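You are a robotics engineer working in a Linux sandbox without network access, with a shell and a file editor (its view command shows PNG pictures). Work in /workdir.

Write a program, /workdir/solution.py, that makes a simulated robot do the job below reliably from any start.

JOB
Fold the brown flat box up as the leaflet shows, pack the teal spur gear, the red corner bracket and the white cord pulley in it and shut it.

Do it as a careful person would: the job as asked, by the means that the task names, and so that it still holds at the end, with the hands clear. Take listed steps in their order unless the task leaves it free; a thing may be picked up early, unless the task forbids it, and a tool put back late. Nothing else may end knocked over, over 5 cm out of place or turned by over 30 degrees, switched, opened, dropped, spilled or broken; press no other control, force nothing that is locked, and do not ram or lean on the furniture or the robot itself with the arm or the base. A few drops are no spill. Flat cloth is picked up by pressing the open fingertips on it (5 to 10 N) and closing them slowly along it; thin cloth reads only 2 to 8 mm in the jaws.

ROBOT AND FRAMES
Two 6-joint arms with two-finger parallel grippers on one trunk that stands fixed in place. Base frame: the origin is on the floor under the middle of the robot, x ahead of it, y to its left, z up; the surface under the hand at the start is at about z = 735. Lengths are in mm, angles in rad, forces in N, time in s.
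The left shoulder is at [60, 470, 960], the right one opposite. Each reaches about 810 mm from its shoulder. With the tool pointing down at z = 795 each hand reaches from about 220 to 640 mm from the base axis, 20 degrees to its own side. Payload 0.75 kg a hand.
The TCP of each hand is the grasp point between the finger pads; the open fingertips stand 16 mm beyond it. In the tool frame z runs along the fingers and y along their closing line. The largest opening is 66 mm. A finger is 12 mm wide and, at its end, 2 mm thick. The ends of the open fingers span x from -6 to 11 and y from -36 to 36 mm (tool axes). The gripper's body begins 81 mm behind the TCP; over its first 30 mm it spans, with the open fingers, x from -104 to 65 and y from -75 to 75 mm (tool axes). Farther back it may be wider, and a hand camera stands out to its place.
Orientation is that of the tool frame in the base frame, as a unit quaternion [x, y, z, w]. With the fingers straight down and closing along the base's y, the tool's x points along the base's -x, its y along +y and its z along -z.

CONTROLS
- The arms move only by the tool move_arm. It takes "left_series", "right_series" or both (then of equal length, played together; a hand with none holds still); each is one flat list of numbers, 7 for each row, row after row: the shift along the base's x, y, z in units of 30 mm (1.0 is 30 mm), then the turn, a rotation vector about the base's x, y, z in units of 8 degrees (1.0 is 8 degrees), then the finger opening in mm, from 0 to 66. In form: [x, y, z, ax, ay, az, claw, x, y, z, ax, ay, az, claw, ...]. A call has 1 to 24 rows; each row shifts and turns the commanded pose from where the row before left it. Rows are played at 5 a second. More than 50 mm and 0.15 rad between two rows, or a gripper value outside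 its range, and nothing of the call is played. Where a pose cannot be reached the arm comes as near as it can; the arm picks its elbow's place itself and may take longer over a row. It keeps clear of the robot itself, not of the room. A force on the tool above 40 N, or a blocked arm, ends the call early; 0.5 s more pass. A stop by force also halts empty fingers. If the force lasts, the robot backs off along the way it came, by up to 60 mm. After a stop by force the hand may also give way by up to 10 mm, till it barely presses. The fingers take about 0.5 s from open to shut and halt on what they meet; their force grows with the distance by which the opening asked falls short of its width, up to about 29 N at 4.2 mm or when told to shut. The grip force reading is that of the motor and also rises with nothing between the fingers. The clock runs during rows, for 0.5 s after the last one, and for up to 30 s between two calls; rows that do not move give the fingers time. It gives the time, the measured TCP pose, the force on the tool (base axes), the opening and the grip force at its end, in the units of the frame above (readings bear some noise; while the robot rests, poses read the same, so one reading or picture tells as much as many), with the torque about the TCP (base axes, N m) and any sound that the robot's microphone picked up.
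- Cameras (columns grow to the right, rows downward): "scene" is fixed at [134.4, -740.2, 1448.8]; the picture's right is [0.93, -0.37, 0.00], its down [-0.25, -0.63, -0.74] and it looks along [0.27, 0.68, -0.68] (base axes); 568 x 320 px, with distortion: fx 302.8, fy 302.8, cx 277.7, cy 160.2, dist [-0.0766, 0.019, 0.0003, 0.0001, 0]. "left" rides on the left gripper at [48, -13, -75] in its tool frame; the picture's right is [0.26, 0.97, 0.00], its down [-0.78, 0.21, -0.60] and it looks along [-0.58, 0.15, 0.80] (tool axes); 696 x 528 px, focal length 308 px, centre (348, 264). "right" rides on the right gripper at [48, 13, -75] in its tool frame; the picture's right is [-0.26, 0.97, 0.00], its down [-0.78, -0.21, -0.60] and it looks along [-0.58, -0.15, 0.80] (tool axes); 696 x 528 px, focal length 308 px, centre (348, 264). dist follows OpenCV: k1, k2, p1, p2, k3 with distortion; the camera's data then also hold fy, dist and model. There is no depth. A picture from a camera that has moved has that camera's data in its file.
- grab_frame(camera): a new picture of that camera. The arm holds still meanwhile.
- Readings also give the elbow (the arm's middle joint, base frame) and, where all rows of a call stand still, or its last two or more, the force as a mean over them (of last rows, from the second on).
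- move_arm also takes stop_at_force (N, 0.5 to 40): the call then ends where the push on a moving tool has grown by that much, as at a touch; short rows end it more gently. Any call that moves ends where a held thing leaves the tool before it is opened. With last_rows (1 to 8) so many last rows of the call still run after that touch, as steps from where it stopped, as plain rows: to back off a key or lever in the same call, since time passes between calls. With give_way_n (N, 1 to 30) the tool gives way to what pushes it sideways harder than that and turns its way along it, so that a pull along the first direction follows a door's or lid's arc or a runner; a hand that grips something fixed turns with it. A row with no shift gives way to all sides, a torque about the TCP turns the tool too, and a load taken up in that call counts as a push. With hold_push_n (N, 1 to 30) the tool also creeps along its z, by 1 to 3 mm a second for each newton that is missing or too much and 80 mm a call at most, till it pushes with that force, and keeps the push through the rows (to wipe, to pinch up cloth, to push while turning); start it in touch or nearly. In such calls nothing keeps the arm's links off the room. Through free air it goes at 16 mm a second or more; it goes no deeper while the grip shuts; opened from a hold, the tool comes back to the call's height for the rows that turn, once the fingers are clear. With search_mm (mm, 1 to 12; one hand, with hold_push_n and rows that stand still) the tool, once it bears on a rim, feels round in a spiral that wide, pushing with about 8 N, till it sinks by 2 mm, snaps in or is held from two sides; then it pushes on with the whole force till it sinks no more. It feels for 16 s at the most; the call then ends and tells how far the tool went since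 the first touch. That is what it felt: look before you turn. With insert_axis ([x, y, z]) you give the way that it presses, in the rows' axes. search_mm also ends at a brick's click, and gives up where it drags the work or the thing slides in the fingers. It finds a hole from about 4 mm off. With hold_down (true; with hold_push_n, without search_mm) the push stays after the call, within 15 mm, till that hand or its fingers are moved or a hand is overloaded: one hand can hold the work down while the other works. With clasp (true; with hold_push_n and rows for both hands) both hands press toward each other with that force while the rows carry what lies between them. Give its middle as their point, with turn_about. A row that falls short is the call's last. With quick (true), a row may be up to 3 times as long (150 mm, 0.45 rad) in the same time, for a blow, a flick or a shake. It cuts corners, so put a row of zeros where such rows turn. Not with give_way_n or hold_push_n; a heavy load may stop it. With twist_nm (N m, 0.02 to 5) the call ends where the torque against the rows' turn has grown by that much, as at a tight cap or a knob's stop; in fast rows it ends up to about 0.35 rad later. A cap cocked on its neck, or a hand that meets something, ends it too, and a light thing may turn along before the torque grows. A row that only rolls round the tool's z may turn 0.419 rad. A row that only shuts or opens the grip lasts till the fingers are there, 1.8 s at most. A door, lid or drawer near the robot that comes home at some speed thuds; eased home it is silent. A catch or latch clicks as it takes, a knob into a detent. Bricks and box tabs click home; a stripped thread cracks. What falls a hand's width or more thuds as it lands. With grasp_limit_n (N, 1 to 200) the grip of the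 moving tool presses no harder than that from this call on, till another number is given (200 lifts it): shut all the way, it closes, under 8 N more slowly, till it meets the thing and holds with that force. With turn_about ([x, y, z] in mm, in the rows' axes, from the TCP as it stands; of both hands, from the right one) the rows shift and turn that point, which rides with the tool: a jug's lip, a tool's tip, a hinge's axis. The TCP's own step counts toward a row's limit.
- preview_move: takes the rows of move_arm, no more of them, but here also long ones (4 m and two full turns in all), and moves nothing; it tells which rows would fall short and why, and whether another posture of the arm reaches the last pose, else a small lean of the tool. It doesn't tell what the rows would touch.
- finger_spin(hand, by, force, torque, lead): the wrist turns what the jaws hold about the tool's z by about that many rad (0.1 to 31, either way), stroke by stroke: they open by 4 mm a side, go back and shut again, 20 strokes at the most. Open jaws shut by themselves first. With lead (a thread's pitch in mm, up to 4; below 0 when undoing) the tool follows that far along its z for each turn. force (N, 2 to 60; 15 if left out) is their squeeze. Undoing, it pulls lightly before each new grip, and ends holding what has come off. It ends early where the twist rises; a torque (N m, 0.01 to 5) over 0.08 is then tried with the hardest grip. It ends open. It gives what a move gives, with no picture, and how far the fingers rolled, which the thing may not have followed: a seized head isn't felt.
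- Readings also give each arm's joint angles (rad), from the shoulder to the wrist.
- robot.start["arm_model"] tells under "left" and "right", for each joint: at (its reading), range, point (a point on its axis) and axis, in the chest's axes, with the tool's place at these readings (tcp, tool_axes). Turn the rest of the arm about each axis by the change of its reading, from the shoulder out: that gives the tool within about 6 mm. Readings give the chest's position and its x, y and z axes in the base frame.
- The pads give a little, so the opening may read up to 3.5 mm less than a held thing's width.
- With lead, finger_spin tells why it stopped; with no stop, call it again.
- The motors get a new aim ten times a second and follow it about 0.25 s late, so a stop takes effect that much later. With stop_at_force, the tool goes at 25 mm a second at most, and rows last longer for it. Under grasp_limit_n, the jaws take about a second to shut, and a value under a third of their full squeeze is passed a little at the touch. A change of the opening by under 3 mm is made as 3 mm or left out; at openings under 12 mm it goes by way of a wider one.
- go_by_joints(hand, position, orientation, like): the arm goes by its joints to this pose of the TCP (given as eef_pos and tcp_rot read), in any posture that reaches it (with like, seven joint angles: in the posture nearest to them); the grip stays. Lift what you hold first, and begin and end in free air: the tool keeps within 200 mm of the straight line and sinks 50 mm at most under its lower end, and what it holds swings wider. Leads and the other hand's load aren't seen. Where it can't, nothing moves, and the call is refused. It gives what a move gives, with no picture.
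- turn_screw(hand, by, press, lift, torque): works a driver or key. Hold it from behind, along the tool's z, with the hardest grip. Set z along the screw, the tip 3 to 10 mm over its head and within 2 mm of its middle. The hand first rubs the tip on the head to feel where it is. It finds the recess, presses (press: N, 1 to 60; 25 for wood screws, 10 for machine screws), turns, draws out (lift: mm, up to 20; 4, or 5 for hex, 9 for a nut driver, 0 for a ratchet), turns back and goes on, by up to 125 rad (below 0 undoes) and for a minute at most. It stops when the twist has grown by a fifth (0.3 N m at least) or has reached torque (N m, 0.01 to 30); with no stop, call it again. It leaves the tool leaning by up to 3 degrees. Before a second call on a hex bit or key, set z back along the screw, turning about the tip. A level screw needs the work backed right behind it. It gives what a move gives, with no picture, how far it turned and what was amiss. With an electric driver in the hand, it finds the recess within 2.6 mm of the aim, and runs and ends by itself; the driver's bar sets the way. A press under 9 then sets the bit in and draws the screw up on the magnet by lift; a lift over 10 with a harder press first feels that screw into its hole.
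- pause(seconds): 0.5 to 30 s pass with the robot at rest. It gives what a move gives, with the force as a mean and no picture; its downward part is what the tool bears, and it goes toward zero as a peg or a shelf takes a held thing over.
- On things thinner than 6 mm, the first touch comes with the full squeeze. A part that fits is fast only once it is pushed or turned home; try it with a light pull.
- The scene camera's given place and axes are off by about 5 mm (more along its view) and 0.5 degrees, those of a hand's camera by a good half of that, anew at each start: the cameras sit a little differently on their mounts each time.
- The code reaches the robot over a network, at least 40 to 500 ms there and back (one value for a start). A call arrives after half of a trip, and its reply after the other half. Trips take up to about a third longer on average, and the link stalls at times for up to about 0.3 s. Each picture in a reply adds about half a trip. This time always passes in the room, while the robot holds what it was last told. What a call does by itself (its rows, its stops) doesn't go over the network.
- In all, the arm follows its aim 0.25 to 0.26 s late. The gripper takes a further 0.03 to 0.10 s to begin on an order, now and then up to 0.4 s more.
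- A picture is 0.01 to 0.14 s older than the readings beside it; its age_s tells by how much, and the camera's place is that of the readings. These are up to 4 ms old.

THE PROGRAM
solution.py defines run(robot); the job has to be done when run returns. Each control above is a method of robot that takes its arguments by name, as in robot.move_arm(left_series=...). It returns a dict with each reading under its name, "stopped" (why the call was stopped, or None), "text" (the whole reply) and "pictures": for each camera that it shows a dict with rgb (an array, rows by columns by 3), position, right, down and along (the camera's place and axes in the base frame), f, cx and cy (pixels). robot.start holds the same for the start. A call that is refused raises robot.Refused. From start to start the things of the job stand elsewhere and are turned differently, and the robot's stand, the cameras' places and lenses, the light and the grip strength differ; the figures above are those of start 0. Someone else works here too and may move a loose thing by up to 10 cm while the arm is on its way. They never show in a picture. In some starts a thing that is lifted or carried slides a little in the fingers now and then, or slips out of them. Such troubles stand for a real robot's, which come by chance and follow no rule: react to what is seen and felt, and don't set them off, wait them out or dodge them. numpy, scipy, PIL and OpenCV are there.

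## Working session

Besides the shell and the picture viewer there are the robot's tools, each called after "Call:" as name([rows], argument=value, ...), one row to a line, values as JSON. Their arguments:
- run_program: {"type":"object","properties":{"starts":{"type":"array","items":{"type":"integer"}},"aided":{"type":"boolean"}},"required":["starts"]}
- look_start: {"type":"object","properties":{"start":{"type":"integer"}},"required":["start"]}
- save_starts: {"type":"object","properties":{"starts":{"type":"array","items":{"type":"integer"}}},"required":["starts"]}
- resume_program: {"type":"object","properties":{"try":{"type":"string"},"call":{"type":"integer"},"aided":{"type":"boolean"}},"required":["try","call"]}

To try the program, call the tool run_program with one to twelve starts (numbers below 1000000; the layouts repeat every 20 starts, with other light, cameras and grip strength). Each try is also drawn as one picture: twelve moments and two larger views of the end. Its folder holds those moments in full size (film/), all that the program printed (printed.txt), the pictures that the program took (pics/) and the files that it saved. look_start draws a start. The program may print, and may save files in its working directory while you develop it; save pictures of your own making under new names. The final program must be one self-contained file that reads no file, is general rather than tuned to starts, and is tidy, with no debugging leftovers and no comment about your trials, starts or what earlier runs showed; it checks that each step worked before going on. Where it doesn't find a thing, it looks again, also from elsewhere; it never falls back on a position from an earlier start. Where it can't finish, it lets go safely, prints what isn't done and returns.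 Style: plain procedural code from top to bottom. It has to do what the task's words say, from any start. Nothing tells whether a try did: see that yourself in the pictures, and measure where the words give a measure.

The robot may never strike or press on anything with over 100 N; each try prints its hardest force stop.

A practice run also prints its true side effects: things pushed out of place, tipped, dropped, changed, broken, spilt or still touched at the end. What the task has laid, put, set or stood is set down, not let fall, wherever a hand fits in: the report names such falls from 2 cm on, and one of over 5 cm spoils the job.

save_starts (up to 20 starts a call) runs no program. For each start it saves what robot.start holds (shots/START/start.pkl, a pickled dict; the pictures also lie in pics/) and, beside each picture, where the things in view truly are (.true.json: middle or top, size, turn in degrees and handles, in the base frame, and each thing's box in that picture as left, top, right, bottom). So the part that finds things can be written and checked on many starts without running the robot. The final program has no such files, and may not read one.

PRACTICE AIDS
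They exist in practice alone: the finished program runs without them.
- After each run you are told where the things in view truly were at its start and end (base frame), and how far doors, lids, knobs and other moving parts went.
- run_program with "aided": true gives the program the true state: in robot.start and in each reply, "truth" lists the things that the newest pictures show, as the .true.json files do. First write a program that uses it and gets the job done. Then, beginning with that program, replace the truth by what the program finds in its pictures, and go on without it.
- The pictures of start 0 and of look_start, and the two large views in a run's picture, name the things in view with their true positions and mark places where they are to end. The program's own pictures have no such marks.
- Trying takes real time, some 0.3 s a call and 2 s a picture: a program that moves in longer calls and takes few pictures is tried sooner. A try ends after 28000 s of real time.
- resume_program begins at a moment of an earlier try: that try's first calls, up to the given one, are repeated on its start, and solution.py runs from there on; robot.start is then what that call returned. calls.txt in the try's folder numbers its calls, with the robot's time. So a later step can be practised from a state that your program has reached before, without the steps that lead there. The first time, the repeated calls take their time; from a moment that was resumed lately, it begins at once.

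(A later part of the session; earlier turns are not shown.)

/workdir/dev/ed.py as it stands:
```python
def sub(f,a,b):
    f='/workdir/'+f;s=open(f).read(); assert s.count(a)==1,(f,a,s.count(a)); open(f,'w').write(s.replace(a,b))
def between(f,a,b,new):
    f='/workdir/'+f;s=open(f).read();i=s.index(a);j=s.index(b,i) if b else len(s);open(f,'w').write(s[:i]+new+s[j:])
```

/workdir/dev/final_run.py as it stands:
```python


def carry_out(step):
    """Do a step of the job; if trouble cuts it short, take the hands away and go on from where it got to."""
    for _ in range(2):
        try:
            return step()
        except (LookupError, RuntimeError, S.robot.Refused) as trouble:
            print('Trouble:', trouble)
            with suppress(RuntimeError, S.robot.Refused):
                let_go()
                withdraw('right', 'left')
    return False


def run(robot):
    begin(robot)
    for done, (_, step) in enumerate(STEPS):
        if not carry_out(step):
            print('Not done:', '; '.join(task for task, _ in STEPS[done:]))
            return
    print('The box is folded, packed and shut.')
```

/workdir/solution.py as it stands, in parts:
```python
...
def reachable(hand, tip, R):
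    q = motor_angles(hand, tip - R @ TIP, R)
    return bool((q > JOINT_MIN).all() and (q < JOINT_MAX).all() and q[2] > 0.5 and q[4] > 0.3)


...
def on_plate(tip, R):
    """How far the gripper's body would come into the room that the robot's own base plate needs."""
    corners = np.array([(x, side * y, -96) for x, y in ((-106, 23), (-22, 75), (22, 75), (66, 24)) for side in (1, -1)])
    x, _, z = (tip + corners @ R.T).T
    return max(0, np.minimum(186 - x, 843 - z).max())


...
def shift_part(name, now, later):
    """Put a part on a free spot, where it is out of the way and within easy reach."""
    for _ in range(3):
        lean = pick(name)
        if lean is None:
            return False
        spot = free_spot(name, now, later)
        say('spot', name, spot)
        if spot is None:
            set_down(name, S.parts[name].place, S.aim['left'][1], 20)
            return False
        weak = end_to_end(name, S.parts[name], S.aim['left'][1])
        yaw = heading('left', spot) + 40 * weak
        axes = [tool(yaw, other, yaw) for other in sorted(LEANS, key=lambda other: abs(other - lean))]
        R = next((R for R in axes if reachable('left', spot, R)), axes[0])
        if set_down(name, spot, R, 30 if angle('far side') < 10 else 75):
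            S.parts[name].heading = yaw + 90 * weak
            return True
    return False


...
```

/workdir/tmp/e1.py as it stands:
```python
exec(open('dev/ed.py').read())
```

Call:
run_program(starts=[10,17,4,13], aided=true)

```text
start 10: the program ran to its end; ended at 250 s after 162 calls; force stops 0; side effects: none; picture: runs/070_start10/film.png
truly, at the start (base frame, mm): brown flat box middle [340.0, -31.0, 736.0], turned -168.0 degrees; teal spur gear middle [476.0, 249.0, 743.0], turned -40.0 degrees; brown flat box inside top [340.0, -33.0, 738.0], turned -168.0 degrees; red corner bracket middle [373.0, 292.0, 743.0], turned 169.0 degrees; white cord pulley middle [249.0, 208.0, 743.0], turned -43.0 degrees; brown flat box back wall middle [363.0, -142.0, 736.0], turned to -0.0 degrees (shut 90.0, open 0.0); brown flat box right side middle [224.0, -56.0, 736.0], turned to 0.0 degrees (shut 90.0, open 0.0); brown flat box left side middle [455.0, -7.0, 736.0], turned to 0.0 degrees (shut 90.0, open 0.0); brown flat box right back ear middle [248.0, -166.0, 736.0], turned to 0.0 degrees (shut 90.0, open 0.0); brown flat box left back ear middle [479.0, -117.0, 736.0], turned to 0.0 degrees (shut 90.0, open 0.0); brown flat box front wall middle [316.0, 79.0, 736.0], turned to -0.0 degrees (shut 90.0, open 0.0); brown flat box lid middle [386.0, -248.0, 736.0], turned to 0.0 degrees (shut 90.0, open 0.0); brown flat box wall top middle [310.0, 109.0, 736.0], turned to -0.0 degrees (shut 90.0, open 0.0); brown flat box right front ear middle [201.0, 54.0, 736.0], turned to -0.0 degrees (shut 90.0, open 0.0); brown flat box left front ear middle [432.0, 103.0, 736.0], turned to -0.0 degrees (shut 90.0, open 0.0); brown flat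 box right lid wing middle [281.0, -274.0, 736.0], turned to 0.0 degrees (shut 90.0, open 0.0)
truly, at the end (base frame, mm): brown flat box middle [340.0, -31.0, 736.0], turned -168.0 degrees; teal spur gear middle [474.0, 249.0, 743.0], turned -41.0 degrees; brown flat box inside top [340.0, -33.0, 738.0], turned -168.0 degrees; red corner bracket middle [376.0, 293.0, 743.0], turned 150.0 degrees; white cord pulley middle [252.0, 211.0, 743.0], turned 20.0 degrees; brown flat box right lid wing middle [281.0, -274.0, 736.0], turned to 0.0 degrees (shut 90.0, open 0.0); brown flat box lid middle [386.0, -248.0, 736.0], turned to 0.0 degrees (shut 90.0, open 0.0); brown flat box lid flap middle [407.0, -349.0, 736.0], turned to 0.0 degrees (shut 90.0, open 0.0); brown flat box right back ear middle [248.0, -166.0, 736.0], turned to 0.0 degrees (shut 90.0, open 0.0); brown flat box left front ear middle [432.0, 103.0, 736.0], turned to -0.0 degrees (shut 90.0, open 0.0); brown flat box inner wall middle [304.0, 137.0, 736.0], turned to -0.0 degrees (shut 90.0, open 0.0); brown flat box back wall middle [363.0, -142.0, 736.0], turned to -0.0 degrees (shut 90.0, open 0.0); brown flat box wall top middle [310.0, 109.0, 736.0], turned to -0.0 degrees (shut 90.0, open 0.0); brown flat box front wall middle [316.0, 79.0, 736.0], turned to -0.0 degrees (shut 90.0, open 0.0); brown flat box left lid wing middle [492.0, -229.0, 736.0], turned to 0.0 degrees (shut 90.0, open 0.0); brown flat box right side middle [224.0, -56.0, 736.0], turned to 0.0 degrees (shut 90.0, open 0.0)
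truly, parts that move: brown flat box back wall turns from 90 (shut) to 0 (open) degrees: -0 at the start, -0 to -0 on the way, -0 at the end; brown flat box right side turns from 90 (shut) to 0 (open) degrees: 0 at the start, 0 to 0 on the way, 0 at the end; brown flat box left side turns from 90 (shut) to 0 (open) degrees: 0 at the start, 0 to 0 on the way, 0 at the end; brown flat box right back ear turns from 90 (shut) to 0 (open) degrees: 0 at the start, 0 to 0 on the way, 0 at the end; brown flat box left back ear turns from 90 (shut) to 0 (open) degrees: 0 at the start, 0 to 0 on the way, 0 at the end; brown flat box front wall turns from 90 (shut) to 0 (open) degrees: -0 at the start, -0 to -0 on the way, -0 at the end; brown flat box lid turns from 90 (shut) to 0 (open) degrees: 0 at the start, 0 to 0 on the way, 0 at the end; brown flat box wall top turns from 90 (shut) to 0 (open) degrees: -0 at the start, -0 to -0 on the way, -0 at the end

start 17: the program ran to its end; ended at 243 s after 162 calls; force stops 0; side effects: none; picture: runs/070_start17/film.png
truly, at the start (base frame, mm): brown flat box middle [413.0, -158.0, 736.0], turned 151.0 degrees; teal spur gear middle [469.0, 140.0, 743.0], turned 29.0 degrees; brown flat box inside top [412.0, -160.0, 738.0], turned 151.0 degrees; red corner bracket middle [257.0, 184.0, 743.0], turned 136.0 degrees; white cord pulley middle [305.0, 79.0, 743.0], turned -4.0 degrees; brown flat box back wall middle [357.0, -257.0, 736.0], turned to -0.0 degrees (shut 90.0, open 0.0); brown flat box right side middle [310.0, -100.0, 736.0], turned to 0.0 degrees (shut 90.0, open 0.0); brown flat box left side middle [516.0, -216.0, 736.0], turned to 0.0 degrees (shut 90.0, open 0.0); brown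 flat box front wall middle [468.0, -59.0, 736.0], turned to -0.0 degrees (shut 90.0, open 0.0); brown flat box left back ear middle [460.0, -314.0, 736.0], turned to 0.0 degrees (shut 90.0, open 0.0); brown flat box right front ear middle [365.0, -2.0, 736.0], turned to -0.0 degrees (shut 90.0, open 0.0); brown flat box wall top middle [483.0, -33.0, 736.0], turned to -0.0 degrees (shut 90.0, open 0.0); brown flat box lid middle [304.0, -351.0, 736.0], turned to 0.0 degrees (shut 90.0, open 0.0); brown flat box left front ear middle [571.0, -118.0, 736.0], turned to -0.0 degrees (shut 90.0, open 0.0); brown flat box inner wall middle [497.0, -8.0, 736.0], turned to -0.0 degrees (shut 90.0, open 0.0); brown flat box left lid wing middle [396.0, -407.0, 736.0], turned to 0.0 degrees (shut 90.0, open 0.0)
truly, at the end (base frame, mm): brown flat box middle [413.0, -158.0, 736.0], turned 151.0 degrees; teal spur gear middle [472.0, 139.0, 743.0], turned 29.0 degrees; brown flat box inside top [412.0, -160.0, 738.0], turned 151.0 degrees; red corner bracket middle [257.0, 186.0, 743.0], turned 125.0 degrees; white cord pulley middle [308.0, 77.0, 743.0], turned -5.0 degrees; brown flat box lid middle [304.0, -351.0, 736.0], turned to 0.0 degrees (shut 90.0, open 0.0); brown flat box right lid wing middle [208.0, -301.0, 736.0], turned to 0.0 degrees (shut 90.0, open 0.0); brown flat box back wall middle [357.0, -257.0, 736.0], turned to -0.0 degrees (shut 90.0, open 0.0); brown flat box right back ear middle [255.0, -198.0, 736.0], turned to 0.0 degrees (shut 90.0, open 0.0); brown flat box lid flap middle [253.0, -441.0, 736.0], turned to 0.0 degrees (shut 90.0, open 0.0); brown flat box left lid wing middle [396.0, -407.0, 736.0], turned to 0.0 degrees (shut 90.0, open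 0.0); brown flat box left back ear middle [460.0, -314.0, 736.0], turned to 0.0 degrees (shut 90.0, open 0.0); brown flat box right side middle [310.0, -100.0, 736.0], turned to 0.0 degrees (shut 90.0, open 0.0); brown flat box inner wall middle [497.0, -8.0, 736.0], turned to -0.0 degrees (shut 90.0, open 0.0); brown flat box left side middle [516.0, -216.0, 736.0], turned to 0.0 degrees (shut 90.0, open 0.0); brown flat box right front ear middle [365.0, -2.0, 736.0], turned to -0.0 degrees (shut 90.0, open 0.0)
truly, parts that move: brown flat box back wall turns from 90 (shut) to 0 (open) degrees: -0 at the start, -0 to -0 on the way, -0 at the end; brown flat box right side turns from 90 (shut) to 0 (open) degrees: 0 at the start, 0 to 0 on the way, 0 at the end; brown flat box left side turns from 90 (shut) to 0 (open) degrees: 0 at the start, 0 to 0 on the way, 0 at the end; brown flat box front wall turns from 90 (shut) to 0 (open) degrees: -0 at the start, -0 to -0 on the way, -0 at the end; brown flat box left back ear turns from 90 (shut) to 0 (open) degrees: 0 at the start, 0 to 0 on the way, 0 at the end; brown flat box right front ear turns from 90 (shut) to 0 (open) degrees: -0 at the start, -0 to -0 on the way, -0 at the end; brown flat box wall top turns from 90 (shut) to 0 (open) degrees: -0 at the start, -0 to -0 on the way, -0 at the end; brown flat box lid turns from 90 (shut) to 0 (open) degrees: 0 at the start, 0 to 0 on the way, 0 at the end

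start 4: the program ran to its end; ended at 251 s after 162 calls; force stops 0; side effects: none; picture: runs/070_start4/film.png
truly, at the start (base frame, mm): brown flat box middle [474.0, -172.0, 736.0], turned 160.0 degrees; teal spur gear middle [355.0, 204.0, 743.0], turned 53.0 degrees; brown flat box inside top [473.0, -174.0, 738.0], turned 160.0 degrees; red corner bracket middle [306.0, 21.0, 743.0], turned 19.0 degrees; white cord pulley middle [537.0, 82.0, 743.0], turned 159.0 degrees; brown flat box back wall middle [434.0, -279.0, 736.0], turned to -0.0 degrees (shut 90.0, open 0.0); brown flat box right back ear middle [324.0, -237.0, 736.0], turned to 0.0 degrees (shut 90.0, open 0.0); brown flat box right side middle [363.0, -131.0, 736.0], turned to 0.0 degrees (shut 90.0, open 0.0); brown flat box lid middle [397.0, -380.0, 736.0], turned to 0.0 degrees (shut 90.0, open 0.0); brown flat box left back ear middle [545.0, -319.0, 736.0], turned to 0.0 degrees (shut 90.0, open 0.0); brown flat box right lid wing middle [295.0, -345.0, 736.0], turned to 0.0 degrees (shut 90.0, open 0.0); brown flat box left side middle [585.0, -214.0, 736.0], turned to 0.0 degrees (shut 90.0, open 0.0); brown flat box left lid wing middle [496.0, -421.0, 736.0], turned to 0.0 degrees (shut 90.0, open 0.0); brown flat box front wall middle [514.0, -66.0, 736.0], turned to -0.0 degrees (shut 90.0, open 0.0); brown flat box right front ear middle [403.0, -26.0, 736.0], turned to -0.0 degrees (shut 90.0, open 0.0); brown flat box wall top middle [524.0, -38.0, 736.0], turned to -0.0 degrees (shut 90.0, open 0.0)
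truly, at the end (base frame, mm): brown flat box middle [474.0, -172.0, 736.0], turned 160.0 degrees; brown flat box inside top [473.0, -174.0, 738.0], turned 160.0 degrees; white cord pulley middle [528.0, 82.0, 743.0], turned 158.0 degrees; brown flat box right lid wing middle [295.0, -345.0, 736.0], turned to 0.0 degrees (shut 90.0, open 0.0); brown flat box right back ear middle [324.0, -237.0, 736.0], turned to 0.0 degrees (shut 90.0, open 0.0); brown flat box lid middle [397.0, -380.0, 736.0], turned to 0.0 degrees (shut 90.0, open 0.0); brown flat box back wall middle [434.0, -279.0, 736.0], turned to -0.0 degrees (shut 90.0, open 0.0); brown flat box lid flap middle [360.0, -477.0, 736.0], turned to 0.0 degrees (shut 90.0, open 0.0); brown flat box right side middle [363.0, -131.0, 736.0], turned to 0.0 degrees (shut 90.0, open 0.0); brown flat box left lid wing middle [496.0, -421.0, 736.0], turned to 0.0 degrees (shut 90.0, open 0.0); brown flat box inner wall middle [534.0, -11.0, 736.0], turned to -0.0 degrees (shut 90.0, open 0.0); brown flat box left back ear middle [545.0, -319.0, 736.0], turned to 0.0 degrees (shut 90.0, open 0.0); brown flat box right front ear middle [403.0, -26.0, 736.0], turned to -0.0 degrees (shut 90.0, open 0.0); brown flat box wall top middle [524.0, -38.0, 736.0], turned to -0.0 degrees (shut 90.0, open 0.0); brown flat box front wall middle [514.0, -66.0, 736.0], turned to -0.0 degrees (shut 90.0, open 0.0); brown flat box left side middle [585.0, -214.0, 736.0], turned to 0.0 degrees (shut 90.0, open 0.0)
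truly, parts that move: brown flat box back wall turns from 90 (shut) to 0 (open) degrees: -0 at the start, -0 to -0 on the way, -0 at the end; brown flat box right back ear turns from 90 (shut) to 0 (open) degrees: 0 at the start, 0 to 0 on the way, 0 at the end; brown flat box right side turns from 90 (shut) to 0 (open) degrees: 0 at the start, 0 to 0 on the way, 0 at the end; brown flat box lid turns from 90 (shut) to 0 (open) degrees: 0 at the start, 0 to 0 on the way, 0 at the end; brown flat box left back ear turns from 90 (shut) to 0 (open) degrees: 0 at the start, 0 to 0 on the way, 0 at the end; brown flat box right lid wing turns from 90 (shut) to 0 (open) degrees: 0 at the start, 0 to 0 on the way, 0 at the end; brown flat box left side turns from 90 (shut) to 0 (open) degrees: 0 at the start, 0 to 0 on the way, 0 at the end; brown flat box left lid wing turns from 90 (shut) to 0 (open) degrees: 0 at the start, 0 to 0 on the way, 0 at the end

start 13: the program ran to its end; ended at 259 s after 162 calls; force stops 0; side effects: none; picture: runs/070_start13/film.png
truly, at the start (base frame, mm): brown flat box middle [414.0, -66.0, 736.0], turned 144.0 degrees; teal spur gear middle [417.0, 180.0, 743.0], turned 139.0 degrees; brown flat box inside top [413.0, -68.0, 738.0], turned 144.0 degrees; red corner bracket middle [404.0, 273.0, 743.0], turned 131.0 degrees; white cord pulley middle [273.0, 159.0, 743.0], turned 113.0 degrees; brown flat box back wall middle [346.0, -158.0, 736.0], turned to -0.0 degrees (shut 90.0, open 0.0); brown flat box right back ear middle [252.0, -87.0, 736.0], turned to 0.0 degrees (shut 90.0, open 0.0); brown flat box right side middle [319.0, 4.0, 736.0], turned to 0.0 degrees (shut 90.0, open 0.0); brown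 flat box lid middle [282.0, -244.0, 736.0], turned to -0.0 degrees (shut 90.0, open 0.0); brown flat box left back ear middle [442.0, -227.0, 736.0], turned to 0.0 degrees (shut 90.0, open 0.0); brown flat box left side middle [509.0, -137.0, 736.0], turned to -0.0 degrees (shut 90.0, open 0.0); brown flat box front wall middle [481.0, 25.0, 736.0], turned to -0.0 degrees (shut 90.0, open 0.0); brown flat box right front ear middle [386.0, 94.0, 736.0], turned to -0.0 degrees (shut 90.0, open 0.0); brown flat box left lid wing middle [367.0, -311.0, 736.0], turned to 0.0 degrees (shut 90.0, open 0.0); brown flat box wall top middle [499.0, 49.0, 736.0], turned to -0.0 degrees (shut 90.0, open 0.0); brown flat box left front ear middle [575.0, -46.0, 736.0], turned to -0.0 degrees (shut 90.0, open 0.0)
truly, at the end (base frame, mm): brown flat box middle [414.0, -66.0, 736.0], turned 144.0 degrees; teal spur gear middle [413.0, 191.0, 743.0], turned 139.0 degrees; brown flat box inside top [413.0, -68.0, 738.0], turned 144.0 degrees; red corner bracket middle [411.0, 276.0, 743.0], turned 150.0 degrees; brown flat box lid flap middle [221.0, -328.0, 736.0], turned to 0.0 degrees (shut 90.0, open 0.0); brown flat box lid middle [282.0, -244.0, 736.0], turned to -0.0 degrees (shut 90.0, open 0.0); brown flat box left lid wing middle [367.0, -311.0, 736.0], turned to 0.0 degrees (shut 90.0, open 0.0); brown flat box right lid wing middle [194.0, -183.0, 736.0], turned to 0.0 degrees (shut 90.0, open 0.0); brown flat box back wall middle [346.0, -158.0, 736.0], turned to -0.0 degrees (shut 90.0, open 0.0); brown flat box right front ear middle [386.0, 94.0, 736.0], turned to -0.0 degrees (shut 90.0, open 0.0); brown flat box left back ear middle [442.0, -227.0, 736.0],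 turned to 0.0 degrees (shut 90.0, open 0.0); brown flat box inner wall middle [516.0, 72.0, 736.0], turned to -0.0 degrees (shut 90.0, open 0.0); brown flat box wall top middle [499.0, 49.0, 736.0], turned to -0.0 degrees (shut 90.0, open 0.0); brown flat box right back ear middle [252.0, -87.0, 736.0], turned to 0.0 degrees (shut 90.0, open 0.0); brown flat box front wall middle [481.0, 25.0, 736.0], turned to -0.0 degrees (shut 90.0, open 0.0); brown flat box right side middle [319.0, 4.0, 736.0], turned to 0.0 degrees (shut 90.0, open 0.0)
truly, parts that move: brown flat box back wall turns from 90 (shut) to 0 (open) degrees: -0 at the start, -0 to -0 on the way, -0 at the end; brown flat box right back ear turns from 90 (shut) to 0 (open) degrees: 0 at the start, 0 to 0 on the way, 0 at the end; brown flat box right side turns from 90 (shut) to 0 (open) degrees: 0 at the start, 0 to 0 on the way, 0 at the end; brown flat box lid turns from 90 (shut) to 0 (open) degrees: -0 at the start, -0 to -0 on the way, -0 at the end; brown flat box left back ear turns from 90 (shut) to 0 (open) degrees: 0 at the start, 0 to 0 on the way, 0 at the end; brown flat box left side turns from 90 (shut) to 0 (open) degrees: -0 at the start, -0 to -0 on the way, -0 at the end; brown flat box front wall turns from 90 (shut) to 0 (open) degrees: -0 at the start, -0 to -0 on the way, -0 at the end; brown flat box right front ear turns from 90 (shut) to 0 (open) degrees: -0 at the start, -0 to -0 on the way, -0 at the end
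```

```bash
cd /workdir && for s in 10 17 4 13; do echo == $s; grep -E "gripped|'set'|TROUBLE|!|-- shift" runs/070_start$s/dbg.txt | sed 's/T\[[^]]*\]//g' | awk '/-- shift/{print "  tilt",$NF; next}{printf "%s ",substr($0,1,95)}' | sed "s/red corner //g; s/white cord //g; s/teal spur //g"; done
```

```text
== 10
('gripped', 29.4) l 101.1,312.5,4.9 e 2.8,-3.0,2.1 F4  ('set', 'bracket', True, 29.4) l 102.2,310.1,5.1 e 1.5,-1.7,1.9 F7    tilt 0
('gripped', 29.2) l 104.7,309.4,5.4 e 1.2,-0.5,1.6 F5  ('set', 'bracket', True, 29.2) l 101.3,310.2,5.5 e 2.4,-1.8,1.5 F7    tilt 0
('gripped', 29.4) l 102.5,311.9,4.7 e 0.7,-2.0,2.3 F4  ('set', 'bracket', True, 29.4) l 104.3,308.6,6.0 e -0.6,-0.1,1.0 F3    tilt 0
('gripped', 40.0) l -38.7,258.1,8.4 e 1.2,-1.9,1.6 F3    ! 127 None left hand out of reach, approached as far as the arm can: row 5 (row 5: the arm wo ('set', 'pulley', True, 40.0) l -36.8,258.1,13.6 e 1.6,-2.1,-3.6 F4    tilt 0
('gripped', 45.8) l 194.3,245.6,3.3 e -0.9,-0.6,0.7 F3  ('set', 'gear', True, 45.8) l 190.9,245.8,3.3 e 1.3,-2.1,0.7 F6    tilt 0
== 17
('gripped', 28.9) l -298.5,222.7,6.4 e -0.7,-1.1,0.6 F5  ('set', 'bracket', True, 28.9) l -297.4,220.7,6.6 e 0.2,-0.6,0.4 F10    tilt 0
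('gripped', 29.2) l -300.3,224.3,4.8 e 2.8,-2.5,2.2 F6  ('set', 'bracket', True, 29.2) l -300.3,221.7,5.1 e 3.1,-1.6,1.9 F6    tilt 0
('gripped', 29.2) l -295.1,221.7,5.3 e -0.4,-1.1,1.7 F4  ('set', 'bracket', True, 29.2) l -300.6,222.1,5.5 e 3.4,-2.0,1.5 F10    tilt 0
('gripped', 40.5) l -213.3,154.8,6.6 e 2.4,-1.1,3.4 F5  ('set', 'pulley', True, 40.5) l -209.8,155.5,7.1 e 0.6,-0.8,2.9 F6    tilt 0
('gripped', 45.6) l -96.3,286.9,1.4 e 1.2,-0.8,2.6 F7  ('set', 'gear', True, 45.6) l -94.5,287.8,1.3 e 0.2,-0.4,2.7 F8    tilt 0
== 4
('gripped', 29.1) l -226.7,122.1,5.1 e -0.4,-1.2,1.9 F5  ('set', 'bracket', True, 29.1) l -230.2,124.7,5.4 e 3.0,-2.6,1.6 F11    tilt 0
('gripped', 29.4) l -232.7,126.7,5.0 e 2.3,-1.0,2.0 F4  ('set', 'bracket', True, 29.4) l -229.6,127.1,4.8 e 0.7,-0.3,2.2 F7    tilt 0
('gripped', 29.4) l -227.7,126.4,3.9 e 1.9,-0.8,3.1 F4  ('set', 'bracket', True, 29.4) l -226.6,130.3,3.5 e 2.3,-1.8,3.5 F7    tilt 0
('gripped', 40.3) l -32.6,260.9,7.3 e 2.3,-0.9,2.7 F4  ('set', 'pulley', True, 40.3) l -39.8,257.6,7.2 e 2.5,-0.7,2.8 F6    tilt 0
('gripped', 45.6) l -244.7,311.1,1.2 e 1.9,-1.3,2.8 F4  ('set', 'gear', True, 45.6) l -244.2,310.0,4.0 e 1.0,-1.8,0.0 F11    tilt 0
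== 13
('gripped', 28.9) l -204.6,265.5,6.5 e -0.3,1.9,0.5 F4  ('set', 'bracket', True, 28.9) l -207.0,266.1,6.2 e 2.5,-0.7,0.8 F8    tilt 0
('gripped', 28.9) l -207.7,268.9,6.8 e 0.5,-1.7,0.2 F3  ('set', 'bracket', True, 28.9) l -205.8,270.0,6.5 e -1.7,-0.6,0.5 F6    tilt 0
('gripped', 29.1) l -205.2,271.8,5.3 e 0.9,-0.5,1.7 F4  ('set', 'bracket', True, 29.1) l -205.5,273.4,6.4 e 2.0,-1.0,0.6 F7    tilt 0
('gripped', 41.2) l -248.9,98.1,7.5 e 1.7,-0.7,2.5 F4  ('set', 'pulley', True, 41.2) l -243.7,101.6,7.6 e 0.1,-2.0,2.4 F6    tilt 0
('gripped', 45.6) l -142.7,199.3,1.5 e 1.2,-0.1,2.5 F6  ('set', 'gear', True, 45.6) l -153.4,206.5,1.8 e 4.6,0.5,2.2 F5    tilt 0
```

```bash
cd /workdir && python3 - <<'E'
exec(open('dev/ed.py').read())
import glob
f=glob.glob('src/i_*.py')[0]
sub(f,"if reachable('left', spot, R)), axes[0])","if reachable('left', spot, R) and not on_plate(spot, R)), axes[0])")
E
python3 dev/build_final.py && cp solution.py tmp/final_v4.py && rm -rf tmp/src_v4 && cp -r src tmp/src_v4; wc solution.py; awk 'length>120' solution.py | wc -l; grep -n -E "say\(|rep\(|D\.|open\(|pickle|truth" solution.py | head; ls runs | grep -o "start[0-9]*" | sort -u | tr -d 'start' | sort -n | tr '\n' ' '
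```

```text
unused top set()
1666 lines; long: []
 1666 10432 74598 solution.py
0
0 1 2 3 4 5 6 7 8 9 10 11 12 13 14 15 16 17 18 19 21 22 23 24 25 26 27 28 29 32 37 104 106 110 112 113 121 123 128 135 137 138 200 201 202 203 204 205 207 209 211 214 216 219 221 223 224 226 227 229 230 231 235 237 
```

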